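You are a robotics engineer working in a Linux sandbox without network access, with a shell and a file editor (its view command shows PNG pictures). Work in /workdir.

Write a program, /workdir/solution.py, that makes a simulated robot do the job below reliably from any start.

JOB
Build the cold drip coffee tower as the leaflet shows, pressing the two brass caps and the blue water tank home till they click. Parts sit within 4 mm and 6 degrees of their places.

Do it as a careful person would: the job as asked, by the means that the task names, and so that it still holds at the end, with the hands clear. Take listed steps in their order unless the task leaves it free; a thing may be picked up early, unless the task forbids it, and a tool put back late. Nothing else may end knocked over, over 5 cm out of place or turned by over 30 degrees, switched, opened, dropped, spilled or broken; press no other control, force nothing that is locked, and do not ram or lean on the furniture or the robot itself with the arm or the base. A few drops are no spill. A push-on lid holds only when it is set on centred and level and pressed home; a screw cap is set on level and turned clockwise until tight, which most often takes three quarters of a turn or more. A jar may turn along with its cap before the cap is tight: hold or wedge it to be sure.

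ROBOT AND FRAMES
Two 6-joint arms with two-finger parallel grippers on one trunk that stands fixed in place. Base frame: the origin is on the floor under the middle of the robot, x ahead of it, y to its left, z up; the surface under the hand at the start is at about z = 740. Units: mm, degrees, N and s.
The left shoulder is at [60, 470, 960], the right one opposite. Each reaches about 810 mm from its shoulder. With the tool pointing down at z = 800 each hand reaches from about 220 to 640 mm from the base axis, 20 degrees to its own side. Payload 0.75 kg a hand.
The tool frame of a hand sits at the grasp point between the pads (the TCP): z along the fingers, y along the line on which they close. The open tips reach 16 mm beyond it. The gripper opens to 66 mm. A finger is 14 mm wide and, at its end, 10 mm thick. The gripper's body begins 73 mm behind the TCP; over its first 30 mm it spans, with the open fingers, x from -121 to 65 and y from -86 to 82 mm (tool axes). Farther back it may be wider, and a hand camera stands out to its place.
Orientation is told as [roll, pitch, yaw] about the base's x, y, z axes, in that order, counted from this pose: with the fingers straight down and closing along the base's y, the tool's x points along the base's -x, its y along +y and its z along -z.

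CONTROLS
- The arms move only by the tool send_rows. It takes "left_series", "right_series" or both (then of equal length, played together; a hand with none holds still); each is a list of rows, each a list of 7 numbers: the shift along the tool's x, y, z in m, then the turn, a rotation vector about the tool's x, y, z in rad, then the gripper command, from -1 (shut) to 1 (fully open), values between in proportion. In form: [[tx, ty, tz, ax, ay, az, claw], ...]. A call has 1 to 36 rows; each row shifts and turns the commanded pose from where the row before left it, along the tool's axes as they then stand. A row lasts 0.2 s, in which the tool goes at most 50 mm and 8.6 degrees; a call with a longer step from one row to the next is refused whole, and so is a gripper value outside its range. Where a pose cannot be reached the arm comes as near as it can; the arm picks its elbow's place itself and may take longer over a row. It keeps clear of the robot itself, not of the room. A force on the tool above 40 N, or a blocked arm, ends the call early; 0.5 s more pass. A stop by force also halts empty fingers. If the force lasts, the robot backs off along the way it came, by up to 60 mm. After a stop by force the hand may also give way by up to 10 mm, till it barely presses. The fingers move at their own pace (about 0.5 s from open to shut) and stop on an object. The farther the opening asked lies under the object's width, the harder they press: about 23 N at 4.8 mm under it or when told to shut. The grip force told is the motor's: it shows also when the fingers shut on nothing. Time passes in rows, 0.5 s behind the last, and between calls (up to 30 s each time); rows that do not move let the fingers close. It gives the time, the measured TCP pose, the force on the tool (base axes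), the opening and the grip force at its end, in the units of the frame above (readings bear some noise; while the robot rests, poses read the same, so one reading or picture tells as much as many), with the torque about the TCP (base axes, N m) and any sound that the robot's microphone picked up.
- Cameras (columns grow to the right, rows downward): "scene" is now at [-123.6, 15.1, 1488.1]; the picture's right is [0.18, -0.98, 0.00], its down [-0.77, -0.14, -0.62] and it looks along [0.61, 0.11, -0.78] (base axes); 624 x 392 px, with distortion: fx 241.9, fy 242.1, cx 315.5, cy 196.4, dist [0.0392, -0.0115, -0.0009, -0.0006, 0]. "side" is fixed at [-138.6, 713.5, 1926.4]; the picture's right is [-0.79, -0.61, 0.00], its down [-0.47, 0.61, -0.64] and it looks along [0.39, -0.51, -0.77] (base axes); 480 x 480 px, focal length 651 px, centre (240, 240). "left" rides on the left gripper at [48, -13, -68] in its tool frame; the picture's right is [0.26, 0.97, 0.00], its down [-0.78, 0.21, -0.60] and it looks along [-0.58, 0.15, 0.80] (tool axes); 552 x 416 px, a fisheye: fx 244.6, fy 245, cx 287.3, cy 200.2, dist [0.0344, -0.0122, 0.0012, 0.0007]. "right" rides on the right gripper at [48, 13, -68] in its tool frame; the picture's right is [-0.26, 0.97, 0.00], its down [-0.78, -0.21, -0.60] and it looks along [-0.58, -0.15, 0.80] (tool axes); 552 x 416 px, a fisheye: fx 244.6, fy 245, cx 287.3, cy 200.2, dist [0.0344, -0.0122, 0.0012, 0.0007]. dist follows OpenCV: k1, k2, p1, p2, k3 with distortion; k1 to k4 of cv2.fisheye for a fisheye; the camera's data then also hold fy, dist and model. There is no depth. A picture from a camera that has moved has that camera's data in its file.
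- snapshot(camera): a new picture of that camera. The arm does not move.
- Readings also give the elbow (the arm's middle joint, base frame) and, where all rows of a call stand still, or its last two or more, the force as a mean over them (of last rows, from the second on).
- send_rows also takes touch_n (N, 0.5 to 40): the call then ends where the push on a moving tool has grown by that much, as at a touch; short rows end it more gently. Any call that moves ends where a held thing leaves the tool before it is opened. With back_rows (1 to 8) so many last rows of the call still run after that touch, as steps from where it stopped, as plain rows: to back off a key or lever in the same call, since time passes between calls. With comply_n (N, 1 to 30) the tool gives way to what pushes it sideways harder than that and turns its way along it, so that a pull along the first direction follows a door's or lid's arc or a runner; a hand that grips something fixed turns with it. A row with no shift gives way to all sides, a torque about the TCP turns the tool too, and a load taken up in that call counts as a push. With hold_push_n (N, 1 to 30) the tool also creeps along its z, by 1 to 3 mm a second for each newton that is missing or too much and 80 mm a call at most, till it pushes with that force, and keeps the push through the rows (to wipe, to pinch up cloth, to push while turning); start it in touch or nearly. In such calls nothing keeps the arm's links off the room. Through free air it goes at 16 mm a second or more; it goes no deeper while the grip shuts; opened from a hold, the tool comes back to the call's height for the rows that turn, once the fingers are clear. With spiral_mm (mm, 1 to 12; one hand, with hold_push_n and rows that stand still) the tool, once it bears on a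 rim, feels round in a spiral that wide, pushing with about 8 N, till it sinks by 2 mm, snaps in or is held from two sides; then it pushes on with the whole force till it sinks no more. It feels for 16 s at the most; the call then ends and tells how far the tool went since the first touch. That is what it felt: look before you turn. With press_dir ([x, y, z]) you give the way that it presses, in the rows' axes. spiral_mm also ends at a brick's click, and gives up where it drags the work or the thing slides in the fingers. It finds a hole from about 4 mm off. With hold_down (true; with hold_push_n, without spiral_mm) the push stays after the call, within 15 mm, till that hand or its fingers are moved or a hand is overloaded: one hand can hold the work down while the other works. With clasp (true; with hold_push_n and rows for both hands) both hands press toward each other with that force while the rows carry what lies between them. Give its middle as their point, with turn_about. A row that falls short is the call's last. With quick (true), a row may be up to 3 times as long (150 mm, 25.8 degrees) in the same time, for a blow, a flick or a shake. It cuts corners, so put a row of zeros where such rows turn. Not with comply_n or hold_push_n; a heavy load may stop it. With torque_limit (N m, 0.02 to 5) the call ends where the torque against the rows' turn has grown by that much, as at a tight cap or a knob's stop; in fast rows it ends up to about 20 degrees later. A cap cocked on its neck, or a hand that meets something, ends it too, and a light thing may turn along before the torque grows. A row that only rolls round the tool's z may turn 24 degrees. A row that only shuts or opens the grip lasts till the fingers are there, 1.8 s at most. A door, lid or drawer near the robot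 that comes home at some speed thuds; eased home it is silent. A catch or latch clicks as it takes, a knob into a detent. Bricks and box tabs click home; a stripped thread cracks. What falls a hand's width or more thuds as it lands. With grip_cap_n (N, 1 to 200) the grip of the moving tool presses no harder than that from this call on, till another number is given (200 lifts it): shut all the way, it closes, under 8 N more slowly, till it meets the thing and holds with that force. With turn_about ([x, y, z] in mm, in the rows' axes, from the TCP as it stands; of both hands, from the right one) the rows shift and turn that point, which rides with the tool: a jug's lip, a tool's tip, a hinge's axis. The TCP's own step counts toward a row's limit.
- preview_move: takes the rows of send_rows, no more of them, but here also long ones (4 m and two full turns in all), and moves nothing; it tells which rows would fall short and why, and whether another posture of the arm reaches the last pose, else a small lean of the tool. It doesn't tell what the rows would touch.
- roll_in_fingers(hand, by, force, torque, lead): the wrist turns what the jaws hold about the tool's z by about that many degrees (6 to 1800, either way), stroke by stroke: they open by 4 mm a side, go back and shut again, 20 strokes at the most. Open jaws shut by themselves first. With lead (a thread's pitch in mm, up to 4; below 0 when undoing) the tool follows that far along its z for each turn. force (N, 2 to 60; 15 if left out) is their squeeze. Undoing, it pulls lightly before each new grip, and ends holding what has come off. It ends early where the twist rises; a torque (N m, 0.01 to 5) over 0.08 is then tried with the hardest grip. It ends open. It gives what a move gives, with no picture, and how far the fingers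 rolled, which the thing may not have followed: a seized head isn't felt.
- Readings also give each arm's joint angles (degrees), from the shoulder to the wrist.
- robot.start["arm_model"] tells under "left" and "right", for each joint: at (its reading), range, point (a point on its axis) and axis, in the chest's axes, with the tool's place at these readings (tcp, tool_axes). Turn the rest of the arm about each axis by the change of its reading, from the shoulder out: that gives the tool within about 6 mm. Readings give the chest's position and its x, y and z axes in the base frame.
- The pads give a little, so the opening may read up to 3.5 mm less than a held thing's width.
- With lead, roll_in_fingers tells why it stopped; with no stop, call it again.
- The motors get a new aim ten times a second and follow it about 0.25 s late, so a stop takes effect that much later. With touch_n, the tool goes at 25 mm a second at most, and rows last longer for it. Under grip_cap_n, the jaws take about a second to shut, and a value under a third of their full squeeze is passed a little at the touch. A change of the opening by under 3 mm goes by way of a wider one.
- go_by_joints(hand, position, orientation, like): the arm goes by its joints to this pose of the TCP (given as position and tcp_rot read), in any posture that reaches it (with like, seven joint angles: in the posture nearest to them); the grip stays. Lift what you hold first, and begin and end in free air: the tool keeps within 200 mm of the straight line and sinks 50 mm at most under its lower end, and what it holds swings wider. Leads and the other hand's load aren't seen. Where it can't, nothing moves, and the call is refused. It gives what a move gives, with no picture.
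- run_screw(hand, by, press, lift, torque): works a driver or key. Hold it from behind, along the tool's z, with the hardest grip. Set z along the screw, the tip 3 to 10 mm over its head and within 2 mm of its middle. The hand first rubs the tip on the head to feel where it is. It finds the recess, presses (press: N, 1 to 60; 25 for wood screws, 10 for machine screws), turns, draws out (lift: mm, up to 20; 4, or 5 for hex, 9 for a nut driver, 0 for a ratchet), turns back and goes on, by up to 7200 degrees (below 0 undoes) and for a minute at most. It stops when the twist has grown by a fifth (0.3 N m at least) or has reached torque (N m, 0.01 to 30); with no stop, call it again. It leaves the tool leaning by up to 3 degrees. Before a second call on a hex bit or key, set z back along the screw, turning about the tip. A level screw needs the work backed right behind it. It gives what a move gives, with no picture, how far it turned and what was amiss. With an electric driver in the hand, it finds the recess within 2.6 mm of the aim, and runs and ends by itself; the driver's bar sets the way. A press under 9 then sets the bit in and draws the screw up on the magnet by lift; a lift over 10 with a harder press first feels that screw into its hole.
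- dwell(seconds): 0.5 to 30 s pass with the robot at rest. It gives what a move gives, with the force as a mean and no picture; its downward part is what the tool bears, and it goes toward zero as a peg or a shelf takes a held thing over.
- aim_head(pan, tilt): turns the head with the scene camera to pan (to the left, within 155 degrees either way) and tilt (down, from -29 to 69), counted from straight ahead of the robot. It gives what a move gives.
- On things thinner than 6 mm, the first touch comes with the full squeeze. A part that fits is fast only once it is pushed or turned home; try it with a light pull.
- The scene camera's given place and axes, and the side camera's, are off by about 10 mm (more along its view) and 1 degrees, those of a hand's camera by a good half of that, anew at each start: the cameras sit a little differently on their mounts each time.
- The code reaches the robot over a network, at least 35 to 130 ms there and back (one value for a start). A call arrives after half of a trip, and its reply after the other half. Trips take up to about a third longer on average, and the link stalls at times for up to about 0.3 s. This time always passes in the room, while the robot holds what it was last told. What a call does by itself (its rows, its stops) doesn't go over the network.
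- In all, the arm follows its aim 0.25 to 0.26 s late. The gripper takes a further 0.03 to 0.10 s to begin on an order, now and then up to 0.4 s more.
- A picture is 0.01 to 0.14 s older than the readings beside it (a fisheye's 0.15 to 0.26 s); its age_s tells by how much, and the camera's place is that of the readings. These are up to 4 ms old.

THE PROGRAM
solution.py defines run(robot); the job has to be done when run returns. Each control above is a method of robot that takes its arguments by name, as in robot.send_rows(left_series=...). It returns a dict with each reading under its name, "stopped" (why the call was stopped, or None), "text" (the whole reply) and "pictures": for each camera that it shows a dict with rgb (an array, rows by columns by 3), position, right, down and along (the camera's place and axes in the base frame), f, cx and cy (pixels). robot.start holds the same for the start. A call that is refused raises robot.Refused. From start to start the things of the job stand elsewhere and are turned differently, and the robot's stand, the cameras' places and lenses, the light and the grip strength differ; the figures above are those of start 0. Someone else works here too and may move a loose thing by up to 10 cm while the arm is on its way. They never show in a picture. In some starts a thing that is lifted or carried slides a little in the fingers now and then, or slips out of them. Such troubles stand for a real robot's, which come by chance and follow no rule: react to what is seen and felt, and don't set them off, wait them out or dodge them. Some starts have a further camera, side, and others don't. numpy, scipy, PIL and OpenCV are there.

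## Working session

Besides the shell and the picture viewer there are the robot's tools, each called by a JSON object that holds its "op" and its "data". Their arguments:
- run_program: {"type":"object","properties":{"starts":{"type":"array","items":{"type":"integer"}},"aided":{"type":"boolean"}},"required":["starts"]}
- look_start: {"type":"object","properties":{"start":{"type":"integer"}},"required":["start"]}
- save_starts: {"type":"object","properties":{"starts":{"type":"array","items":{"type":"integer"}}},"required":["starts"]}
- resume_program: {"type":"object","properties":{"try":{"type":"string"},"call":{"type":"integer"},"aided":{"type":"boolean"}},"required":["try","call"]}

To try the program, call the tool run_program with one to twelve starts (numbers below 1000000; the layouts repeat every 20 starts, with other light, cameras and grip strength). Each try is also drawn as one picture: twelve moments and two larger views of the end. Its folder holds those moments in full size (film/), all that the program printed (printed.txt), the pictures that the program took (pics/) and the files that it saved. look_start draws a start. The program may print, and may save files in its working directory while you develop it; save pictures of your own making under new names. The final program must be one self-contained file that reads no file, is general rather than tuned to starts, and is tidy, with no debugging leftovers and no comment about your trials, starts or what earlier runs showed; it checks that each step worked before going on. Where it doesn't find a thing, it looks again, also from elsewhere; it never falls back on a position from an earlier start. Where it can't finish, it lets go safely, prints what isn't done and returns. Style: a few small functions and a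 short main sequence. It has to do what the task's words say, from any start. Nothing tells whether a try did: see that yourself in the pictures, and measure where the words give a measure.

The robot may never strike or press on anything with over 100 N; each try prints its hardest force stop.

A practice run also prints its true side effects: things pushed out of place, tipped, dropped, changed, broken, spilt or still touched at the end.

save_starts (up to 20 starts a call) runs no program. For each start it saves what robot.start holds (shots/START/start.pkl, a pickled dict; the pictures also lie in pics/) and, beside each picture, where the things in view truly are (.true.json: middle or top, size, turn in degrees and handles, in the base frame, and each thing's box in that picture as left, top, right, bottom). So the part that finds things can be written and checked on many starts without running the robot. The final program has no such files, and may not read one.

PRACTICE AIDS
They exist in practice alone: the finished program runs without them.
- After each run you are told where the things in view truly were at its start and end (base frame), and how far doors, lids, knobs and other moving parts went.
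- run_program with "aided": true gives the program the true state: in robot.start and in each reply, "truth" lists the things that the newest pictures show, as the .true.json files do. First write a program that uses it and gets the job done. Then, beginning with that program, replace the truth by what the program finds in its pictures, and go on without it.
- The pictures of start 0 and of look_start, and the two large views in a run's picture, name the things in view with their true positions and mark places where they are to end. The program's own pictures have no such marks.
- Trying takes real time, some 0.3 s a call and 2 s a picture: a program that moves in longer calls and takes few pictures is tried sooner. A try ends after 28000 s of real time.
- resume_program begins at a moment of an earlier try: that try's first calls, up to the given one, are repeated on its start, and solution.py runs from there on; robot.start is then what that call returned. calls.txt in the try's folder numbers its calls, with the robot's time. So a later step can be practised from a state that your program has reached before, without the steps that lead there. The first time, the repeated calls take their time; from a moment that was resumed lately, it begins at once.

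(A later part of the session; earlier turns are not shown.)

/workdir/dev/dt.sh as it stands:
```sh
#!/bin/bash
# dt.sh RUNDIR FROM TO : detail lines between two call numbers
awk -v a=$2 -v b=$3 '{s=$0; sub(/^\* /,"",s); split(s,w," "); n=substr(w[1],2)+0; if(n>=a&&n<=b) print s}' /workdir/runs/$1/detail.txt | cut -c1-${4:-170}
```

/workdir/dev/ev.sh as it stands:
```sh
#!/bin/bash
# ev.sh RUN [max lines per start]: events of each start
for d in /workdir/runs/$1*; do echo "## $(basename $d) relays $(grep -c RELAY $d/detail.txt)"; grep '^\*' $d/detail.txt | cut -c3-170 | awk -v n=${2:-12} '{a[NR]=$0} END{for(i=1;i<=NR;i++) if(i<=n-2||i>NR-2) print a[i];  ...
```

{"op": "run_program", "data": {"starts": [320,321,322,323,324,325,326,331,333,334,335,338], "aided": true}}

```text
start 320: the program ran to its end; ended at 1098 s after 607 calls; force stops 0; side effects: none; picture: runs/046_start320/film.png
truly, at the start (base frame, mm): coffee tower base middle [426.0, -60.0, 759.0], turned -90.0 degrees; dark tower post middle [630.0, 231.0, 811.0], turned -80.0 degrees; pale tower post middle [650.0, 117.0, 802.0], turned -80.0 degrees; dark tower post middle [640.0, 174.0, 811.0], turned -80.0 degrees; pale tower post middle [660.0, 60.0, 802.0], turned -80.0 degrees; dark tower shelf middle [504.0, -349.0, 758.0], turned -90.0 degrees; pale tower shelf middle [594.0, -349.0, 758.0], turned -90.0 degrees; small glass beaker middle [313.0, -185.0, 775.0], turned 157.0 degrees; amber coffee funnel middle [355.0, 420.0, 770.0], turned -51.0 degrees; steel filter disc middle [348.0, 276.0, 754.0], turned -102.0 degrees; white drip dish middle [535.0, 8.0, 748.0], turned 24.0 degrees; brass drip nozzle middle [358.0, -313.0, 753.0], turned 148.0 degrees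; wooden tank lid middle [553.0, 127.0, 753.0], turned -175.0 degrees; brass post cap middle [310.0, -64.0, 750.0], turned -24.0 degrees; brass post cap middle [596.0, -111.0, 750.0], turned 174.0 degrees; blue water tank middle [272.0, -365.0, 768.0], turned -112.0 degrees
truly, at the end (base frame, mm): coffee tower base middle [426.0, -60.0, 759.0], turned -90.0 degrees; dark tower post middle [426.0, -132.0, 819.0], turned -122.0 degrees; pale tower post middle [426.0, -132.0, 911.0], turned -105.0 degrees; dark tower post middle [426.0, 12.0, 819.0], turned -94.0 degrees; pale tower post middle [426.0, 12.0, 911.0], turned -165.0 degrees; dark tower shelf middle [426.0, -60.0, 856.0], turned -90.0 degrees; pale tower shelf middle [426.0, -60.0, 945.0], turned -90.0 degrees; small glass beaker middle [427.0, -60.0, 795.0], turned 157.0 degrees; amber coffee funnel middle [426.0, -60.0, 873.0], turned 178.0 degrees; steel filter disc middle [425.0, -62.0, 880.0], turned 155.0 degrees; white drip dish middle [427.0, -61.0, 904.0], turned 75.0 degrees; brass drip nozzle middle [426.0, -59.0, 948.0], turned 34.0 degrees; wooden tank lid middle [426.0, -60.0, 1033.0], turned 123.0 degrees; brass post cap middle [426.0, -132.0, 960.0], turned -115.0 degrees; brass post cap middle [426.0, 12.0, 960.0], turned 179.0 degrees; blue water tank middle [426.0, -59.0, 991.0], turned 26.0 degrees

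start 321: the program ran to its end; ended at 990 s after 599 calls; force stops 0; side effects: none; picture: runs/046_start321/film.png
truly, at the start (base frame, mm): coffee tower base middle [369.0, 48.0, 759.0], turned -89.0 degrees; dark tower post middle [684.0, 284.0, 811.0], turned -115.0 degrees; pale tower post middle [635.0, 179.0, 802.0], turned -115.0 degrees; dark tower post middle [660.0, 232.0, 811.0], turned -115.0 degrees; pale tower post middle [611.0, 127.0, 802.0], turned -115.0 degrees; dark tower shelf middle [472.0, -329.0, 758.0], turned -85.0 degrees; pale tower shelf middle [561.0, -321.0, 758.0], turned -85.0 degrees; small glass beaker middle [395.0, -154.0, 775.0], turned -90.0 degrees; amber coffee funnel middle [586.0, 22.0, 770.0], turned 172.0 degrees; steel filter disc middle [379.0, 245.0, 754.0], turned -4.0 degrees; white drip dish middle [314.0, -152.0, 748.0], turned -92.0 degrees; brass drip nozzle middle [502.0, -97.0, 757.0], turned 140.0 degrees; wooden tank lid middle [482.0, 254.0, 753.0], turned 80.0 degrees; brass post cap middle [530.0, 79.0, 750.0], turned 172.0 degrees; brass post cap middle [493.0, -153.0, 750.0], turned 77.0 degrees; blue water tank middle [287.0, -288.0, 776.0], turned -41.0 degrees
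truly, at the end (base frame, mm): coffee tower base middle [369.0, 48.0, 759.0], turned -89.0 degrees; dark tower post middle [368.0, 120.0, 819.0], turned 171.0 degrees; pale tower post middle [368.0, 120.0, 911.0], turned -111.0 degrees; dark tower post middle [370.0, -24.0, 819.0], turned -138.0 degrees; pale tower post middle [370.0, -25.0, 911.0], turned -145.0 degrees; dark tower shelf middle [369.0, 48.0, 856.0], turned -89.0 degrees; pale tower shelf middle [369.0, 47.0, 945.0], turned -90.0 degrees; small glass beaker middle [370.0, 47.0, 795.0], turned -77.0 degrees; amber coffee funnel middle [368.0, 47.0, 873.0], turned 143.0 degrees; steel filter disc middle [366.0, 46.0, 880.0], turned -14.0 degrees; white drip dish middle [369.0, 47.0, 904.0], turned -75.0 degrees; brass drip nozzle middle [369.0, 47.0, 948.0], turned 156.0 degrees; wooden tank lid middle [369.0, 48.0, 1033.0], turned 55.0 degrees; brass post cap middle [368.0, 120.0, 960.0], turned -174.0 degrees; brass post cap middle [370.0, -25.0, 960.0], turned 104.0 degrees; blue water tank middle [369.0, 47.0, 991.0], turned 93.0 degrees

start 322: the program ran to its end; ended at 1242 s after 714 calls; force stops 0; side effects: none; picture: runs/046_start322/film.png
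truly, at the start (base frame, mm): coffee tower base middle [536.0, -26.0, 759.0], turned 87.0 degrees; dark tower post middle [664.0, 318.0, 811.0], turned -90.0 degrees; pale tower post middle [663.0, 202.0, 802.0], turned -90.0 degrees; dark tower post middle [663.0, 260.0, 811.0], turned -90.0 degrees; pale tower post middle [662.0, 144.0, 802.0], turned -90.0 degrees; dark tower shelf middle [480.0, -346.0, 758.0], turned -87.0 degrees; pale tower shelf middle [570.0, -341.0, 758.0], turned -87.0 degrees; small glass beaker middle [429.0, 243.0, 775.0], turned -88.0 degrees; amber coffee funnel middle [509.0, 401.0, 770.0], turned 64.0 degrees; steel filter disc middle [413.0, 78.0, 754.0], turned 26.0 degrees; white drip dish middle [407.0, -49.0, 748.0], turned -135.0 degrees; brass drip nozzle middle [304.0, -147.0, 757.0], turned -41.0 degrees; wooden tank lid middle [325.0, 264.0, 753.0], turned -134.0 degrees; brass post cap middle [421.0, -189.0, 750.0], turned -24.0 degrees; brass post cap middle [325.0, -378.0, 750.0], turned 104.0 degrees; blue water tank middle [287.0, -66.0, 776.0], turned -26.0 degrees
truly, at the end (base frame, mm): coffee tower base middle [536.0, -27.0, 759.0], turned 87.0 degrees; dark tower post middle [532.0, -98.0, 819.0], turned -64.0 degrees; pale tower post middle [532.0, -99.0, 911.0], turned -68.0 degrees; dark tower post middle [540.0, 45.0, 819.0], turned -87.0 degrees; pale tower post middle [540.0, 45.0, 911.0], turned -118.0 degrees; dark tower shelf middle [537.0, -26.0, 856.0], turned -93.0 degrees; pale tower shelf middle [535.0, -27.0, 945.0], turned -93.0 degrees; small glass beaker middle [537.0, -27.0, 795.0], turned -14.0 degrees; amber coffee funnel middle [538.0, -27.0, 873.0], turned 101.0 degrees; steel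 filter disc middle [539.0, -28.0, 880.0], turned 10.0 degrees; white drip dish middle [538.0, -26.0, 904.0], turned -167.0 degrees; brass drip nozzle middle [536.0, -28.0, 948.0], turned -139.0 degrees; wooden tank lid middle [536.0, -28.0, 1033.0], turned -38.0 degrees; brass post cap middle [532.0, -99.0, 960.0], turned -34.0 degrees; brass post cap middle [540.0, 45.0, 960.0], turned -150.0 degrees; blue water tank middle [536.0, -28.0, 991.0], turned -143.0 degrees

start 323: the program ran to its end; ended at 928 s after 538 calls; force stops 0; side effects: none; picture: runs/046_start323/film.png
truly, at the start (base frame, mm): coffee tower base middle [431.0, -85.0, 759.0], turned 108.0 degrees; dark tower post middle [579.0, 371.0, 811.0], turned -119.0 degrees; pale tower post middle [523.0, 269.0, 802.0], turned -119.0 degrees; dark tower post middle [551.0, 320.0, 811.0], turned -119.0 degrees; pale tower post middle [496.0, 218.0, 802.0], turned -119.0 degrees; dark tower shelf middle [469.0, -317.0, 758.0], turned -96.0 degrees; pale tower shelf middle [558.0, -326.0, 758.0], turned -96.0 degrees; small glass beaker middle [482.0, 103.0, 775.0], turned 5.0 degrees; amber coffee funnel middle [340.0, 415.0, 770.0], turned -98.0 degrees; steel filter disc middle [312.0, 279.0, 754.0], turned -18.0 degrees; white drip dish middle [386.0, 276.0, 748.0], turned 95.0 degrees; brass drip nozzle middle [291.0, 4.0, 757.0], turned 1.0 degrees; wooden tank lid middle [333.0, 170.0, 753.0], turned 106.0 degrees; brass post cap middle [588.0, -44.0, 750.0], turned 158.0 degrees; brass post cap middle [595.0, -92.0, 750.0], turned 96.0 degrees; blue water tank middle [365.0, -487.0, 776.0], turned -175.0 degrees
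truly, at the end (base frame, mm): coffee tower base middle [431.0, -85.0, 759.0], turned 108.0 degrees; dark tower post middle [408.0, -17.0, 819.0], turned -99.0 degrees; pale tower post middle [408.0, -17.0, 911.0], turned -99.0 degrees; dark tower post middle [453.0, -154.0, 819.0], turned -65.0 degrees; pale tower post middle [454.0, -154.0, 911.0], turned 150.0 degrees; dark tower shelf middle [431.0, -85.0, 856.0], turned -72.0 degrees; pale tower shelf middle [431.0, -85.0, 945.0], turned -72.0 degrees; small glass beaker middle [432.0, -86.0, 795.0], turned -29.0 degrees; amber coffee funnel middle [431.0, -84.0, 873.0], turned -45.0 degrees; steel filter disc middle [432.0, -84.0, 880.0], turned 62.0 degrees; white drip dish middle [432.0, -85.0, 904.0], turned 158.0 degrees; brass drip nozzle middle [432.0, -85.0, 948.0], turned -5.0 degrees; wooden tank lid middle [432.0, -85.0, 1033.0], turned 84.0 degrees; brass post cap middle [454.0, -154.0, 960.0], turned 122.0 degrees; brass post cap middle [408.0, -17.0, 960.0], turned 64.0 degrees; blue water tank middle [432.0, -85.0, 991.0], turned -117.0 degrees

start 324: the program ran to its end; ended at 1300 s after 760 calls; force stops 0; side effects: none; picture: runs/046_start324/film.png
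truly, at the start (base frame, mm): coffee tower base middle [452.0, -145.0, 759.0], turned -23.0 degrees; dark tower post middle [622.0, 316.0, 811.0], turned -92.0 degrees; pale tower post middle [619.0, 200.0, 802.0], turned -92.0 degrees; dark tower post middle [621.0, 258.0, 811.0], turned -92.0 degrees; pale tower post middle [617.0, 142.0, 802.0], turned -92.0 degrees; dark tower shelf middle [498.0, -365.0, 758.0], turned -97.0 degrees; pale tower shelf middle [588.0, -376.0, 758.0], turned -97.0 degrees; small glass beaker middle [355.0, 316.0, 775.0], turned -78.0 degrees; amber coffee funnel middle [440.0, 261.0, 770.0], turned -170.0 degrees; steel filter disc middle [483.0, 65.0, 754.0], turned 10.0 degrees; white drip dish middle [634.0, -44.0, 748.0], turned 25.0 degrees; brass drip nozzle middle [305.0, -307.0, 757.0], turned -115.0 degrees; wooden tank lid middle [421.0, 159.0, 753.0], turned -180.0 degrees; brass post cap middle [307.0, -373.0, 750.0], turned 45.0 degrees; brass post cap middle [333.0, -13.0, 750.0], turned -130.0 degrees; blue water tank middle [284.0, -468.0, 768.0], turned 107.0 degrees
truly, at the end (base frame, mm): coffee tower base middle [452.0, -145.0, 759.0], turned -23.0 degrees; dark tower post middle [518.0, -173.0, 819.0], turned -133.0 degrees; pale tower post middle [518.0, -173.0, 911.0], turned -126.0 degrees; dark tower post middle [386.0, -117.0, 819.0], turned -108.0 degrees; pale tower post middle [386.0, -117.0, 911.0], turned -121.0 degrees; dark tower shelf middle [452.0, -144.0, 856.0], turned 157.0 degrees; pale tower shelf middle [452.0, -144.0, 945.0], turned 157.0 degrees; small glass beaker middle [452.0, -146.0, 795.0], turned 156.0 degrees; amber coffee funnel middle [452.0, -145.0, 873.0], turned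 45.0 degrees; steel filter disc middle [453.0, -144.0, 880.0], turned 2.0 degrees; white drip dish middle [453.0, -144.0, 904.0], turned 42.0 degrees; brass drip nozzle middle [452.0, -144.0, 948.0], turned -145.0 degrees; wooden tank lid middle [452.0, -144.0, 1033.0], turned 161.0 degrees; brass post cap middle [386.0, -117.0, 960.0], turned 50.0 degrees; brass post cap middle [518.0, -173.0, 960.0], turned -156.0 degrees; blue water tank middle [452.0, -144.0, 991.0], turned 108.0 degrees

start 325: the program ran to its end; ended at 455 s after 184 calls; force stops 0; side effects: none; picture: runs/046_start325/film.png
truly, at the start (base frame, mm): coffee tower base middle [481.0, -160.0, 759.0], turned 177.0 degrees; dark tower post middle [692.0, 314.0, 811.0], turned -119.0 degrees; pale tower post middle [636.0, 212.0, 802.0], turned -119.0 degrees; dark tower post middle [664.0, 263.0, 811.0], turned -119.0 degrees; pale tower post middle [608.0, 161.0, 802.0], turned -119.0 degrees; dark tower shelf middle [496.0, -399.0, 758.0], turned -79.0 degrees; pale tower shelf middle [585.0, -381.0, 758.0], turned -79.0 degrees; small glass beaker middle [642.0, 23.0, 775.0], turned -4.0 degrees; amber coffee funnel middle [384.0, 60.0, 770.0], turned 152.0 degrees; steel filter disc middle [401.0, 212.0, 754.0], turned -42.0 degrees; white drip dish middle [488.0, 75.0, 748.0], turned 22.0 degrees; brass drip nozzle middle [307.0, -277.0, 757.0], turned -122.0 degrees; wooden tank lid middle [464.0, 298.0, 753.0], turned 67.0 degrees; brass post cap middle [318.0, -137.0, 750.0], turned 56.0 degrees; brass post cap middle [412.0, -13.0, 750.0], turned 51.0 degrees; blue water tank middle [349.0, -477.0, 776.0], turned 12.0 degrees
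truly, at the end (base frame, mm): coffee tower base middle [481.0, -160.0, 759.0], turned 177.0 degrees; dark tower post middle [692.0, 314.0, 811.0], turned -119.0 degrees; pale tower post middle [636.0, 212.0, 802.0], turned -119.0 degrees; dark tower post middle [664.0, 263.0, 811.0], turned -119.0 degrees; pale tower post middle [608.0, 161.0, 802.0], turned -119.0 degrees; dark tower shelf middle [496.0, -399.0, 758.0], turned -79.0 degrees; pale tower shelf middle [585.0, -381.0, 758.0], turned -79.0 degrees; small glass beaker middle [642.0, 23.0, 775.0], turned -4.0 degrees; amber coffee funnel middle [384.0, 60.0, 770.0], turned 152.0 degrees; steel filter disc middle [401.0, 212.0, 754.0], turned -42.0 degrees; white drip dish middle [488.0, 75.0, 748.0], turned 22.0 degrees; brass drip nozzle middle [307.0, -277.0, 757.0], turned -122.0 degrees; wooden tank lid middle [464.0, 298.0, 753.0], turned 67.0 degrees; brass post cap middle [318.0, -137.0, 750.0], turned 56.0 degrees; brass post cap middle [412.0, -13.0, 750.0], turned 51.0 degrees; blue water tank middle [349.0, -477.0, 776.0], turned 12.0 degrees

start 326: the program ran to its end; ended at 969 s after 549 calls; force stops 0; side effects: none; picture: runs/046_start326/film.png
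truly, at the start (base frame, mm): coffee tower base middle [428.0, -21.0, 759.0], turned -85.0 degrees; dark tower post middle [483.0, 314.0, 811.0], turned -89.0 degrees; pale tower post middle [485.0, 198.0, 802.0], turned -89.0 degrees; dark tower post middle [484.0, 256.0, 811.0], turned -89.0 degrees; pale tower post middle [486.0, 140.0, 802.0], turned -89.0 degrees; dark tower shelf middle [489.0, -366.0, 758.0], turned -96.0 degrees; pale tower shelf middle [578.0, -375.0, 758.0], turned -96.0 degrees; small glass beaker middle [579.0, 43.0, 775.0], turned 31.0 degrees; amber coffee funnel middle [386.0, 157.0, 770.0], turned 57.0 degrees; steel filter disc middle [335.0, 409.0, 754.0], turned 61.0 degrees; white drip dish middle [636.0, 233.0, 748.0], turned 168.0 degrees; brass drip nozzle middle [304.0, -86.0, 757.0], turned 102.0 degrees; wooden tank lid middle [467.0, 443.0, 753.0], turned -12.0 degrees; brass post cap middle [323.0, 79.0, 750.0], turned -162.0 degrees; brass post cap middle [401.0, -430.0, 750.0], turned -22.0 degrees; blue water tank middle [285.0, -369.0, 768.0], turned -33.0 degrees
truly, at the end (base frame, mm): coffee tower base middle [428.0, -21.0, 759.0], turned -85.0 degrees; dark tower post middle [434.0, -93.0, 819.0], turned -80.0 degrees; pale tower post middle [434.0, -93.0, 911.0], turned -31.0 degrees; dark tower post middle [422.0, 51.0, 819.0], turned -84.0 degrees; pale tower post middle [422.0, 51.0, 911.0], turned -93.0 degrees; dark tower shelf middle [428.0, -21.0, 856.0], turned -85.0 degrees; pale tower shelf middle [428.0, -21.0, 945.0], turned -85.0 degrees; small glass beaker middle [428.0, -22.0, 795.0], turned 18.0 degrees; amber coffee funnel middle [429.0, -21.0, 873.0], turned 49.0 degrees; steel filter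 disc middle [428.0, -21.0, 880.0], turned -68.0 degrees; white drip dish middle [429.0, -22.0, 904.0], turned 121.0 degrees; brass drip nozzle middle [429.0, -21.0, 948.0], turned 84.0 degrees; wooden tank lid middle [430.0, -22.0, 1033.0], turned -147.0 degrees; brass post cap middle [422.0, 51.0, 960.0], turned -136.0 degrees; brass post cap middle [434.0, -93.0, 960.0], turned 19.0 degrees; blue water tank middle [429.0, -21.0, 991.0], turned 145.0 degrees

start 331: the program ran to its end; ended at 992 s after 558 calls; force stops 0; side effects: none; picture: runs/046_start331/film.png
truly, at the start (base frame, mm): coffee tower base middle [431.0, -59.0, 759.0], turned 176.0 degrees; dark tower post middle [666.0, 286.0, 811.0], turned -106.0 degrees; pale tower post middle [634.0, 174.0, 802.0], turned -106.0 degrees; dark tower post middle [650.0, 230.0, 811.0], turned -106.0 degrees; pale tower post middle [618.0, 119.0, 802.0], turned -106.0 degrees; dark tower shelf middle [538.0, -414.0, 758.0], turned -90.0 degrees; pale tower shelf middle [628.0, -415.0, 758.0], turned -90.0 degrees; small glass beaker middle [618.0, -138.0, 775.0], turned 136.0 degrees; amber coffee funnel middle [392.0, 388.0, 770.0], turned 90.0 degrees; steel filter disc middle [483.0, 352.0, 754.0], turned 35.0 degrees; white drip dish middle [592.0, -13.0, 748.0], turned -21.0 degrees; brass drip nozzle middle [450.0, -249.0, 757.0], turned -76.0 degrees; wooden tank lid middle [470.0, 184.0, 753.0], turned 73.0 degrees; brass post cap middle [402.0, -183.0, 750.0], turned 104.0 degrees; brass post cap middle [451.0, -169.0, 750.0], turned -67.0 degrees; blue water tank middle [628.0, -228.0, 776.0], turned -101.0 degrees
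truly, at the end (base frame, mm): coffee tower base middle [431.0, -59.0, 759.0], turned 176.0 degrees; dark tower post middle [503.0, -64.0, 819.0], turned -111.0 degrees; pale tower post middle [503.0, -64.0, 911.0], turned -105.0 degrees; dark tower post middle [359.0, -54.0, 819.0], turned -100.0 degrees; pale tower post middle [360.0, -54.0, 911.0], turned -124.0 degrees; dark tower shelf middle [432.0, -59.0, 856.0], turned 176.0 degrees; pale tower shelf middle [432.0, -58.0, 945.0], turned 176.0 degrees; small glass beaker middle [432.0, -58.0, 795.0], turned -165.0 degrees; amber coffee funnel middle [431.0, -60.0, 873.0], turned 131.0 degrees; steel filter disc middle [431.0, -61.0, 880.0], turned 64.0 degrees; white drip dish middle [431.0, -59.0, 904.0], turned 20.0 degrees; brass drip nozzle middle [432.0, -58.0, 948.0], turned -44.0 degrees; wooden tank lid middle [432.0, -57.0, 1033.0], turned 143.0 degrees; brass post cap middle [360.0, -54.0, 960.0], turned 145.0 degrees; brass post cap middle [503.0, -64.0, 960.0], turned -62.0 degrees; blue water tank middle [432.0, -58.0, 991.0], turned -72.0 degrees

start 333: the program ran to its end; ended at 1046 s after 569 calls; force stops 0; side effects: none; picture: runs/046_start333/film.png
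truly, at the start (base frame, mm): coffee tower base middle [426.0, -82.0, 759.0], turned -10.0 degrees; dark tower post middle [557.0, 268.0, 811.0], turned -98.0 degrees; pale tower post middle [542.0, 153.0, 802.0], turned -98.0 degrees; dark tower post middle [549.0, 211.0, 811.0], turned -98.0 degrees; pale tower post middle [534.0, 96.0, 802.0], turned -98.0 degrees; dark tower shelf middle [504.0, -398.0, 758.0], turned -97.0 degrees; pale tower shelf middle [593.0, -409.0, 758.0], turned -97.0 degrees; small glass beaker middle [374.0, 60.0, 775.0], turned -136.0 degrees; amber coffee funnel middle [444.0, 178.0, 770.0], turned -9.0 degrees; steel filter disc middle [431.0, 284.0, 754.0], turned -17.0 degrees; white drip dish middle [662.0, 179.0, 748.0], turned 12.0 degrees; brass drip nozzle middle [464.0, -249.0, 757.0], turned 175.0 degrees; wooden tank lid middle [604.0, 380.0, 753.0], turned -121.0 degrees; brass post cap middle [342.0, -194.0, 750.0], turned 31.0 degrees; brass post cap middle [421.0, -186.0, 750.0], turned 63.0 degrees; blue water tank middle [297.0, -445.0, 776.0], turned 16.0 degrees
truly, at the end (base frame, mm): coffee tower base middle [426.0, -82.0, 759.0], turned -10.0 degrees; dark tower post middle [356.0, -69.0, 819.0], turned -93.0 degrees; pale tower post middle [356.0, -69.0, 911.0], turned -99.0 degrees; dark tower post middle [498.0, -94.0, 819.0], turned -38.0 degrees; pale tower post middle [497.0, -94.0, 911.0], turned -172.0 degrees; dark tower shelf middle [426.0, -81.0, 856.0], turned 170.0 degrees; pale tower shelf middle [427.0, -82.0, 945.0], turned 170.0 degrees; small glass beaker middle [427.0, -80.0, 795.0], turned -146.0 degrees; amber coffee funnel middle [425.0, -82.0, 873.0], turned -99.0 degrees; steel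 filter disc middle [425.0, -82.0, 880.0], turned -132.0 degrees; white drip dish middle [426.0, -83.0, 904.0], turned -27.0 degrees; brass drip nozzle middle [427.0, -82.0, 948.0], turned 135.0 degrees; wooden tank lid middle [427.0, -83.0, 1033.0], turned 111.0 degrees; brass post cap middle [356.0, -69.0, 960.0], turned 89.0 degrees; brass post cap middle [497.0, -94.0, 960.0], turned 86.0 degrees; blue water tank middle [427.0, -82.0, 991.0], turned -40.0 degrees

start 334: the program ran to its end; ended at 955 s after 549 calls; force stops 1, the hardest at 41 N; side effects: none; picture: runs/046_start334/film.png
truly, at the start (base frame, mm): coffee tower base middle [422.0, -30.0, 759.0], turned 142.0 degrees; dark tower post middle [556.0, 327.0, 811.0], turned -90.0 degrees; pale tower post middle [556.0, 211.0, 802.0], turned -90.0 degrees; dark tower post middle [556.0, 269.0, 811.0], turned -90.0 degrees; pale tower post middle [556.0, 153.0, 802.0], turned -90.0 degrees; dark tower shelf middle [482.0, -367.0, 758.0], turned -84.0 degrees; pale tower shelf middle [572.0, -359.0, 758.0], turned -84.0 degrees; small glass beaker middle [429.0, 132.0, 775.0], turned 141.0 degrees; amber coffee funnel middle [383.0, 279.0, 770.0], turned 36.0 degrees; steel filter disc middle [484.0, 289.0, 754.0], turned 17.0 degrees; white drip dish middle [448.0, 403.0, 748.0], turned 163.0 degrees; brass drip nozzle middle [553.0, -198.0, 757.0], turned 20.0 degrees; wooden tank lid middle [650.0, 247.0, 753.0], turned 72.0 degrees; brass post cap middle [336.0, -215.0, 750.0], turned 61.0 degrees; brass post cap middle [290.0, -188.0, 750.0], turned -75.0 degrees; blue water tank middle [312.0, -373.0, 776.0], turned -23.0 degrees
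truly, at the end (base frame, mm): coffee tower base middle [422.0, -30.0, 759.0], turned 142.0 degrees; dark tower post middle [366.0, 15.0, 820.0], turned -86.0 degrees; pale tower post middle [366.0, 14.0, 911.0], turned -80.0 degrees; dark tower post middle [479.0, -75.0, 820.0], turned -96.0 degrees; pale tower post middle [479.0, -75.0, 911.0], turned -124.0 degrees; dark tower shelf middle [422.0, -31.0, 857.0], turned -38.0 degrees; pale tower shelf middle [564.0, -360.0, 758.0], turned -84.0 degrees; small glass beaker middle [422.0, -31.0, 795.0], turned 128.0 degrees; amber coffee funnel middle [422.0, -32.0, 873.0], turned -16.0 degrees; steel filter disc middle [421.0, -32.0, 880.0], turned -16.0 degrees; white drip dish middle [422.0, -32.0, 905.0], turned 80.0 degrees; brass drip nozzle middle [553.0, -198.0, 757.0], turned 20.0 degrees; wooden tank lid middle [650.0, 247.0, 753.0], turned 72.0 degrees; brass post cap middle [336.0, -215.0, 750.0], turned 61.0 degrees; brass post cap middle [290.0, -188.0, 750.0], turned -75.0 degrees; blue water tank middle [312.0, -373.0, 776.0], turned -23.0 degrees

start 335: the program ran to its end; ended at 1214 s after 687 calls; force stops 0; side effects: none; picture: runs/046_start335/film.png
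truly, at the start (base frame, mm): coffee tower base middle [476.0, -115.0, 759.0], turned -89.0 degrees; dark tower post middle [509.0, 332.0, 811.0], turned -73.0 degrees; pale tower post middle [542.0, 221.0, 802.0], turned -73.0 degrees; dark tower post middle [525.0, 277.0, 811.0], turned -73.0 degrees; pale tower post middle [558.0, 166.0, 802.0], turned -73.0 degrees; dark tower shelf middle [489.0, -374.0, 758.0], turned -91.0 degrees; pale tower shelf middle [579.0, -376.0, 758.0], turned -91.0 degrees; small glass beaker middle [357.0, 126.0, 775.0], turned 83.0 degrees; amber coffee funnel middle [544.0, 40.0, 770.0], turned 17.0 degrees; steel filter disc middle [398.0, 41.0, 754.0], turned -168.0 degrees; white drip dish middle [695.0, 205.0, 748.0], turned -155.0 degrees; brass drip nozzle middle [336.0, -147.0, 757.0], turned 15.0 degrees; wooden tank lid middle [454.0, 424.0, 753.0], turned 78.0 degrees; brass post cap middle [340.0, -207.0, 750.0], turned 48.0 degrees; brass post cap middle [289.0, -361.0, 750.0], turned -148.0 degrees; blue water tank middle [395.0, -476.0, 776.0], turned -13.0 degrees
truly, at the end (base frame, mm): coffee tower base middle [476.0, -115.0, 759.0], turned -89.0 degrees; dark tower post middle [476.0, -43.0, 819.0], turned -83.0 degrees; pale tower post middle [475.0, -43.0, 911.0], turned -66.0 degrees; dark tower post middle [477.0, -187.0, 819.0], turned -102.0 degrees; pale tower post middle [477.0, -186.0, 911.0], turned -110.0 degrees; dark tower shelf middle [477.0, -114.0, 856.0], turned -89.0 degrees; pale tower shelf middle [476.0, -114.0, 945.0], turned -89.0 degrees; small glass beaker middle [477.0, -114.0, 795.0], turned 63.0 degrees; amber coffee funnel middle [478.0, -115.0, 873.0], turned 36.0 degrees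; steel filter disc middle [479.0, -117.0, 880.0], turned -145.0 degrees; white drip dish middle [477.0, -116.0, 904.0], turned -159.0 degrees; brass drip nozzle middle [477.0, -114.0, 948.0], turned -6.0 degrees; wooden tank lid middle [478.0, -114.0, 1037.0], turned 164.0 degrees; brass post cap middle [475.0, -43.0, 960.0], turned 11.0 degrees; brass post cap middle [477.0, -186.0, 960.0], turned -138.0 degrees; blue water tank middle [477.0, -114.0, 991.0], turned 8.0 degrees

start 338: the program ran to its end; ended at 1162 s after 590 calls; force stops 0; side effects: none; picture: runs/046_start338/film.png
truly, at the start (base frame, mm): coffee tower base middle [446.0, -71.0, 759.0], turned 14.0 degrees; dark tower post middle [642.0, 202.0, 811.0], turned -94.0 degrees; pale tower post middle [634.0, 86.0, 802.0], turned -94.0 degrees; dark tower post middle [638.0, 144.0, 811.0], turned -94.0 degrees; pale tower post middle [629.0, 29.0, 802.0], turned -94.0 degrees; dark tower shelf middle [490.0, -395.0, 758.0], turned -87.0 degrees; pale tower shelf middle [580.0, -390.0, 758.0], turned -87.0 degrees; small glass beaker middle [422.0, 350.0, 775.0], turned -96.0 degrees; amber coffee funnel middle [410.0, 77.0, 770.0], turned -83.0 degrees; steel filter disc middle [347.0, 298.0, 754.0], turned -8.0 degrees; white drip dish middle [653.0, 299.0, 748.0], turned -124.0 degrees; brass drip nozzle middle [411.0, -528.0, 757.0], turned 18.0 degrees; wooden tank lid middle [550.0, 86.0, 753.0], turned 95.0 degrees; brass post cap middle [284.0, -371.0, 750.0], turned 105.0 degrees; brass post cap middle [321.0, -276.0, 750.0], turned -6.0 degrees; blue water tank middle [326.0, -364.0, 773.0], turned 93.0 degrees
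truly, at the end (base frame, mm): coffee tower base middle [446.0, -71.0, 759.0], turned 14.0 degrees; dark tower post middle [376.0, -89.0, 819.0], turned -84.0 degrees; pale tower post middle [377.0, -89.0, 911.0], turned -95.0 degrees; dark tower post middle [516.0, -53.0, 819.0], turned -130.0 degrees; pale tower post middle [516.0, -54.0, 911.0], turned -93.0 degrees; dark tower shelf middle [447.0, -72.0, 856.0], turned -166.0 degrees; pale tower shelf middle [447.0, -72.0, 945.0], turned -166.0 degrees; small glass beaker middle [447.0, -72.0, 795.0], turned 142.0 degrees; amber coffee funnel middle [448.0, -72.0, 873.0], turned -86.0 degrees; steel filter disc middle [449.0, -72.0, 880.0], turned -122.0 degrees; white drip dish middle [448.0, -73.0, 904.0], turned -169.0 degrees; brass drip nozzle middle [446.0, -72.0, 948.0], turned 143.0 degrees; wooden tank lid middle [447.0, -73.0, 1033.0], turned 137.0 degrees; brass post cap middle [516.0, -54.0, 960.0], turned 14.0 degrees; brass post cap middle [377.0, -89.0, 960.0], turned 9.0 degrees; blue water tank middle [446.0, -72.0, 991.0], turned -28.0 degrees
```

```bash
cd /workdir/dev; ./ev.sh 046 9; python3 fe.py 046; python3 st.py 046
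```

```text
## 046_start320 relays 0
c48 found pale post e[7.7 5.4 0.] lean 0.0/0 foot 12
c56 found nozzle e[9.2 6.3 -0.3] lean 49.9/50 foot -14
c64 found tank e[11.7 3.9 2.8] lean 92.9/90 foot -6
c104 L43 take l j1.3/0.1 dark post 0.85/282 d11.9/0.2 e[7.4 8.8 0.2] lean 0.2/0 foot 58 rel [-7.6 -0.3 -10.3] [-0.1 -0.4 -0.2] op 19.5 F[-0. -1. -6.]
c540 MOVED tank [272. -365. 768.] -> [271. -369. 768.] tilt 90
c607 END looks 239 t1097.9 wall 1136 cpu 82 mem 505
## 046_start321 relays 0
c599 END looks 235 t990.1 wall 1080 cpu 70 mem 492
## 046_start322 relays 0
c191 MOVED funnel [509. 401. 770.] -> [575. 403. 770.] tilt 0
c191 PRINT funnel: it is not where it was
c209 found funnel e[7.9 -5.1 0.] lean 0.0/0 foot 0
c714 END looks 277 t1242.2 wall 1228 cpu 77 mem 373
## 046_start323 relays 0
c538 END looks 212 t927.8 wall 991 cpu 66 mem 482
## 046_start324 relays 3
c48 found tank e[-5. 1.8 1.7] lean 91.1/90 foot -12
c760 END looks 314 t1300.4 wall 1337 cpu 94 mem 537
## 046_start325 relays 0
c183 PRINT Not done: beaker, dark post, dark post, dark shelf, funnel, filter, dish, pale post, pale post, pale shelf, cap, cap, nozzle, tank, lid (the pale post is now
c184 END looks 82 t454.6 wall 425 cpu 60 mem 664
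## 046_start326 relays 0
c47 found tank e[-4.1 2.9 2.] lean 91.6/90 foot -12
c109 L47 take l j0.3/0.1 dark post 0.85/358 d14.1/0.7 e[-5.3 3.6 0.2] lean 0.6/0 foot 45 rel [3.6 -0. 12.9] [0.2 -0.8 0.6] op 19.2 F[0. 0. -6.]
c549 END looks 227 t969.2 wall 1027 cpu 71 mem 487
## 046_start331 relays 1
c558 END looks 227 t992.2 wall 1006 cpu 69 mem 481
## 046_start333 relays 0
c48 found dark post e[2.1 -0.9 0.5] lean 0.0/0 foot 12
c56 found dark post e[2.1 -0.5 0.5] lean 0.0/0 foot 12
c64 found pale post e[1.5 -0.5 0.] lean 0.0/0 foot 12
c73 found filter e[3.8 2.4 0.] lean 0.0/0 foot 0
c569 END looks 237 t1046.0 wall 1090 cpu 81 mem 575
## 046_start334 relays 0
c132 TEXT stopped in row 8 (right hand): the force on the tool passed its limit at 41 N (the readings are from after the stop); the commanded pose is now the me
c133 PRINT dark shelf: stopped in row 8 (right hand): the force on the tool passed its limit at 41 N (the readings are from after the stop); the commanded pose is now t
c138 MOVED dark shelf [482. -367. 758.] -> [489. -366. 758.] tilt 0
c138 L57 come_over r j7.3/1.1 dark shelf 0.82/337 d11.9/0.1 e[6.4 5.5 -1.4] lean 0.4/0 foot 14 rel [-6.1 1. 47.4] [-0.7 -0.5 -0.1]
c386 PRINT pale shelf: the hand did not come down on it
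c408 PRINT pale shelf: the hand did not come down on it
c413 L175 come_over r j1.7/0.1 pale shelf 0.96/329 d9.0/0.1 e[7.4 4.3 -0.3] lean 0.8/0 foot 14 rel [-4.6 8.8 34.7] [-0.8 -0.1 -0.]
...
c548 PRINT Not done: pale shelf, cap, cap, nozzle, tank, lid (the pale shelf could not be brought to its place).
c549 END looks 227 t954.9 wall 913 cpu 63 mem 394
## 046_start335 relays 2
c364 TEXT stopped in row 12 (right hand): the held thing left the tool; the commanded pose is now the measured one
c365 PRINT pale shelf: stopped in row 12 (right hand): the held thing left the tool; the commanded pose is now the measured one
c384 found pale shelf e[6.4 0.8 0.5] lean 0.0/0 foot 14
c493 L201 take r j0.9/0.1 cap 0.85/121 d28.2/1.7 e[4.1 -0.4 5.1] lean 1.5/0 foot 0 rel [1.6 0.6 25.9] [-0.1 1.6 0.] op 10.8 F[0. -1. -7.]
c494 TEXT stopped in row 1 (right hand): the held thing left the tool; the commanded pose is now the measured one
c495 PRINT cap: stopped in row 1 (right hand): the held thing left the tool; the commanded pose is now the measured one
c505 found cap e[6.3 0.7 0.] lean 0.0/0 foot 0
c636 PRINT lid: the hand did not come down on it
c687 END looks 271 t1213.6 wall 1190 cpu 78 mem 476
## 046_start338 relays 1
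c48 found cap e[-2.3 0.2 0.] lean 0.0/0 foot 0
c56 found tank e[-0.6 0.2 1.5] lean 39.1/39 foot -16
c64 found filter e[4.2 0.5 0.] lean 0.0/0 foot 0
c188 MOVED funnel [410. 77. 770.] -> [478. 68. 770.] tilt 0
c188 PRINT funnel: it is not where it was
c208 found funnel e[3.8 -2.2 0.] lean 0.0/0 foot 0
c590 END looks 242 t1161.6 wall 1166 cpu 82 mem 510
beaker      n10 from base mean 1.3 top [1.4 1.4 1.4 2.2] from parent mean 1.3 top [1.4 1.4 1.4 2.2] tilt max 0
dark shelf  n10 from base mean 0.7 top [1.  1.4 1.4 1.4] from parent mean 0.7 top [1.  1.4 1.4 1.4] tilt max 0
funnel      n10 from base mean 1.2 top [1.4 2.  2.  2.2] from parent mean 1.1 top [1.4 1.4 1.4 1.4] tilt max 0
filter      n10 from base mean 2.2 top [3.2 3.2 3.6 3.6] from parent mean 1.4 top [1.4 2.2 2.2 2.2] tilt max 0
dish        n10 from base mean 1.4 top [1.4 1.4 2.2 2.8] from parent mean 1.2 top [1.4 1.4 1.4 1.4] tilt max 0
pale shelf  n10 from base mean 0.8 top [1.  1.  1.4 1.4] from parent mean 0.8 top [1.  1.  1.4 1.4] tilt max 0
nozzle      n10 from base mean 1.1 top [1.  1.  1.4 1.4] from parent mean 0.6 top [1.  1.  1.  1.4] tilt max 0
tank        n10 from base mean 1.1 top [1.  1.  1.4 1.4] from parent mean 0.0 top [0. 0. 0. 0.] tilt max 0
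lid         n10 from base mean 1.3 top [2.2 2.2 2.2 2.2] from parent mean 0.8 top [1.  1.  1.4 1.4] tilt max 8
beaker       n 11 take calls 10 set calls 22 max 55 attempts [9 1 0 1] pre [0.3 0.8] post [1.2 2.9]
dark post    n 22 take calls 11 set calls 23 max 70 attempts [16  5  0  1] pre [0.6 0.9] post [0.6 1.9]
dark shelf   n 11 take calls 10 set calls 23 max 36 attempts [9 2] pre [0.5 0.7] post [0.8 1.4]
funnel       n 11 take calls 11 set calls 22 max 44 attempts [9 2] pre [0.5 0.8] post [1.1 1.6]
filter       n 11 take calls 13 set calls 21 max 26 attempts [10  1] pre [0.4 0.7] post [1.2 1.7]
dish         n 11 take calls 11 set calls 18 max 25 attempts [11] pre [0.6 0.7] post [0.8 1.6]
pale post    n 22 take calls 12 set calls 19 max 32 attempts [22] pre [0.4 0.7] post [0.6 1.4]
pale shelf   n 10 take calls 11 set calls 36 max 69 attempts [10] pre [0.4 0.5] post [0.8 1.3]
cap          n 20 take calls 11 set calls 27 max 60 attempts [17  3] pre [0.5 0.7] post [0.7 1.1]
nozzle       n 10 take calls 10 set calls 25 max 50 attempts [9 1] pre [0.3 0.4] post [0.5 0.8]
tank         n 10 take calls 11 set calls 26 max 38 attempts [9 1] pre [0.4 0.8] post [0.4 0.9]
lid          n 10 take calls 13 set calls 20 max 33 attempts [10] pre [0.4 0.7] post [1.  1.3]
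dish*        n  2 take calls 14 set calls 16 max 16 attempts [2] pre [0.7 0.8] post [1.6 2.5]
dark post*   n  2 take calls 12 set calls 20 max 25 attempts [2] pre [0.6 0.7] post [1.2 1.5]
pale post*   n  2 take calls 18 set calls 16 max 17 attempts [2] pre [0.6 0.7] post [0.8 1.1]
tank*        n  1 take calls 11 set calls 16 max 16 attempts [1] pre [0.5 0.5] post [0.8 0.8]
```

```bash
cd /workdir/dev; grep -v "tour\|close_views" ../runs/046_start325/detail.txt | cut -c1-130 | head -50
```

```text
c6 find base 0.16 [492.6 -172. 760.9] tilt 0 views 1
c8 find base 0.09 [260.9 492. 760.9] tilt 0 views 1
c10 find base 0.44 [488.3 -164.8 760.9] tilt 0 views 1
c29 find base 0.68 [481.1 -163.4 760.9] tilt 0 views 1
c45 find leaflet 0.68 [756.6 -315.4 870.] tilt 0 views 16
c45 find dark shelf 0.76 [498.5 -395. 758.5] tilt 0 views 16
c45 find pale shelf 0.80 [587.6 -378.1 758.5] tilt 0 views 16
c45 find rails 0.40 [542.7 -388.2 747.] tilt 0 views 16
c45 find stand 0.78 [389.2 -346.9 751.2] tilt 0 views 16
c45 find dark post 0.47 [666.1 264.8 799.5] tilt 0 views 16
c45 find dark post 0.45 [695. 317.5 799.5] tilt 0 views 16
c45 find pale post 0.40 [634. 212. 802.] tilt 0 views 16
c45 find pale post 0.40 [604.4 160. 802.] tilt 0 views 16
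c45 find rack 0.48 [650.8 237.5 746.] tilt 0 views 16
c45 find dish 0.58 [489.5 77. 748.5] tilt 0 views 16
c45 find lid 0.49 [453.5 296.1 753.] tilt 0 views 16
c45 find nozzle 0.73 [310.1 -273.7 757.] tilt 0 views 16
c45 find cap 0.65 [321.3 -134.7 750.] tilt 0 views 16
c45 find cap 0.48 [414.4 -12.1 750.8] tilt 167 views 16
c45 find funnel 0.35 [386.9 63. 770.] tilt 0 views 16
c45 find tank 0.56 [351.7 -472.7 776.] tilt 0 views 16
c45 find filter 0.36 [388.3 208. 754.] tilt 0 views 16
c45 find beaker 0.33 [642.4 25.1 775.] tilt 0 views 16
c45 search pale post
c53 find pale post 0.25 [653.7 204. 766.2] tilt 97 views 3
c87 find pale post 0.28 [630.3 215.4 802.] tilt 0 views 19
c95 find pale post 0.30 [619.9 221.7 802.] tilt 0 views 22
c129 find pale post 0.36 [528.8 -375.4 750.5] tilt 90 views 38
c136 find pale post 0.28 [637.7 214.1 802.] tilt 0 views 22
c167 find pale post 0.33 [528.6 -377.2 750.6] tilt 90 views 37
c174 find pale post 0.44 [576.1 -381.5 777.5] tilt 72 views 22
c183 find pale post 0.32 [631.4 216.4 802.] tilt 0 views 22
* c183 PRINT Not done: beaker, dark post, dark post, dark shelf, funnel, filter, dish, pale post, pale post, pale shelf, cap, cap,
c183 leave left [-1.2 0.5 -0. 3.5 -0.6 -5.], right [-0.1 -0.7 -0. 0.6 -0.7 -1.3]
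* c184 END looks 82 t454.6 wall 425 cpu 60 mem 664
```

```bash
cd /workdir/dev; ./dt.sh 046_start334 120 146 190; ./dt.sh 046_start334 360 392 190
```

```text
c120 L52 seat l j0.4/0.1 dark post 0.58/342 d0.3/0.2 e[6.1 3.4 -0.3] lean 0.4/1 foot 20 off [-1.5 0.6 0.2] mis 1.7 op 19.8 F[2. -1. 6.]
c124 L53 check l j0.3/0.1 dark post 0.78/305 d0.6/0.1 e[6.5 3.7 0.4] lean 0.4/0 foot 20 off [-1.8 0.3 -0.] mis 1.8 op 43.1 F[-0. 1. -5.]
c125 L54 check r j0.3/0.0 dark post 0.86/132 d0.9/0.2 e[6. 4.2 0.7] lean 0.4/0 foot 20 off [-1.1 -0.2 0.3] mis 1.2
c125 == dark shelf t240.3 cpu32
c125 take dark shelf right cost 6.0 at [489. -364.1 754.1] lean 0 hand tilt 8/8
c129 L55 come_over r j1.9/0.8 dark shelf 0.89/351 d8.3/0.2 e[10.3 -4.5 -1.4] lean 0.2/0 foot 14 rel [-6.1 -6.1 45.9] [0.4 0. 0.5]
c131 L56 come_over r j0.5/0.0 dark shelf 0.89/346 d0.9/0.2 e[10.1 -4.9 -2.2] lean 0.4/0 foot 14 rel [-0.1 -6.5 44.4] [-0.2 -0.2 -0.]
c132 TEXT stopped in row 8 (right hand): the force on the tool passed its limit at 41 N (the readings are from after the stop); the commanded pose is now the me
c133 PRINT dark shelf: stopped in row 8 (right hand): the force on the tool passed its limit at 41 N (the readings are from after the stop); the commanded pose is now the measured one
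c135 take dark shelf right cost 8.1 at [492.2 -371.9 751.3] lean 0 hand tilt 0/0
c138 MOVED dark shelf [482. -367. 758.] -> [489. -366. 758.] tilt 0
c138 L57 come_over r j7.3/1.1 dark shelf 0.82/337 d11.9/0.1 e[6.4 5.5 -1.4] lean 0.4/0 foot 14 rel [-6.1 1. 47.4] [-0.7 -0.5 -0.1]
c140 L58 come_over r j0.1/0.0 dark shelf 0.82/332 d0.3/0.0 e[6.6 5.5 -1.1] lean 0.3/0 foot 14 rel [0.6 -0.8 45.6] [-0.3 0.1 0.1]
c142 L59 come_over r j1.5/0.4 dark shelf 0.83/333 d1.3/0.1 e[6.1 4.8 -0.1] lean 0.2/0 foot 14 rel [-0. -1.5 45.] [0.4 -0.3 0.1]
c144 L60 come_over r j0.1/0.0 dark shelf 0.81/331 d0.3/0.1 e[6.2 4.7 0.1] lean 0.1/0 foot 14 rel [0.5 0.5 45.5] [0. -0.2 0.]
c146 L61 grip r j1.0/0.0 dark shelf 0.86/461 d0.4/0.0 e[5.3 4.6 0.4] lean 0.1/0 foot 14 rel [0.7 0.9 4.3] [-0.2 0.2 0.1]
c362 L156 come_over r j3.4/1.1 pale shelf 0.96/324 d3.1/0.0 e[11.5 1.8 0.2] lean 0.1/0 foot 14 rel [-2.1 2.9 35.1] [0.7 0.1 0.2]
c364 L157 come_over r j1.2/0.3 pale shelf 0.96/325 d0.8/0.0 e[11.9 1. 0.1] lean 0.2/0 foot 14 rel [0.2 6.3 34.6] [0. -0.1 -0.1]
c366 L158 come_over r j0.6/0.1 pale shelf 0.96/319 d0.6/0.0 e[12.4 0.6 0.1] lean 0.2/0 foot 14 rel [0. 5.5 37.2] [-0.2 0. -0.]
c368 L159 grip r j0.9/0.2 pale shelf 0.92/412 d0.3/0.0 e[12.3 0.3 -0.1] lean 0.2/0 foot 14 rel [-0.7 0.6 6.1] [-0.1 0. -0.1]
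c371 L160 come_over r j0.2/0.0 pale shelf 0.96/325 d0.7/0.0 e[13. 0.1 -0.1] lean 0.3/0 foot 14 rel [-1.8 6.2 35.2] [-0.2 -0.2 -0.]
c373 L161 come_over r j0.2/0.0 pale shelf 0.96/323 d0.3/0.0 e[13.2 -0. -0.2] lean 0.3/0 foot 14 rel [-0.8 5.6 36.3] [0.1 0.2 -0.1]
c375 L162 grip r j0.5/0.1 pale shelf 0.91/412 d0.2/0.0 e[13.2 -0.2 -0.3] lean 0.3/0 foot 14 rel [-1.1 -1.2 6.8] [0. -0.1 -0.1]
c378 L163 come_over r j0.1/0.0 pale shelf 0.96/322 d0.6/0.0 e[13.8 -0.3 -0.3] lean 0.4/0 foot 14 rel [-0.2 3.6 36.2] [0.1 0.1 -0.2]
c380 L164 come_over r j0.1/0.0 pale shelf 0.96/321 d0.1/0.0 e[13.8 -0.2 -0.3] lean 0.4/0 foot 14 rel [-0.5 3.9 37.9] [-0.1 -0.2 0.]
c382 L165 come_over r j0.1/0.0 pale shelf 0.96/319 d0.2/0.0 e[14. -0.2 -0.4] lean 0.5/0 foot 14 rel [-0.6 5.2 37.4] [0. 0.1 0.2]
c384 L166 grip r j0.6/0.0 pale shelf 0.92/413 d0.3/0.0 e[13.8 -0.4 -0.5] lean 0.5/0 foot 14 rel [0.7 -0.1 6.7] [0.1 0. 0.]
c386 PRINT pale shelf: the hand did not come down on it
c388 take pale shelf right cost 7.4 at [583.8 -358.4 753.] lean 1 hand tilt 8/8
c390 L167 come_over r j0.1/0.0 pale shelf 0.96/319 d0.4/0.0 e[14.2 -0.5 -0.5] lean 0.5/0 foot 14 rel [-0.1 5.5 37.3] [-0.1 0.1 -0.1]
c392 L168 grip r j0.6/0.1 pale shelf 0.93/414 d0.3/0.1 e[14.1 -0.7 -0.6] lean 0.6/0 foot 14 rel [0.9 -0.1 6.5] [0.3 -0.2 -0.]
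```

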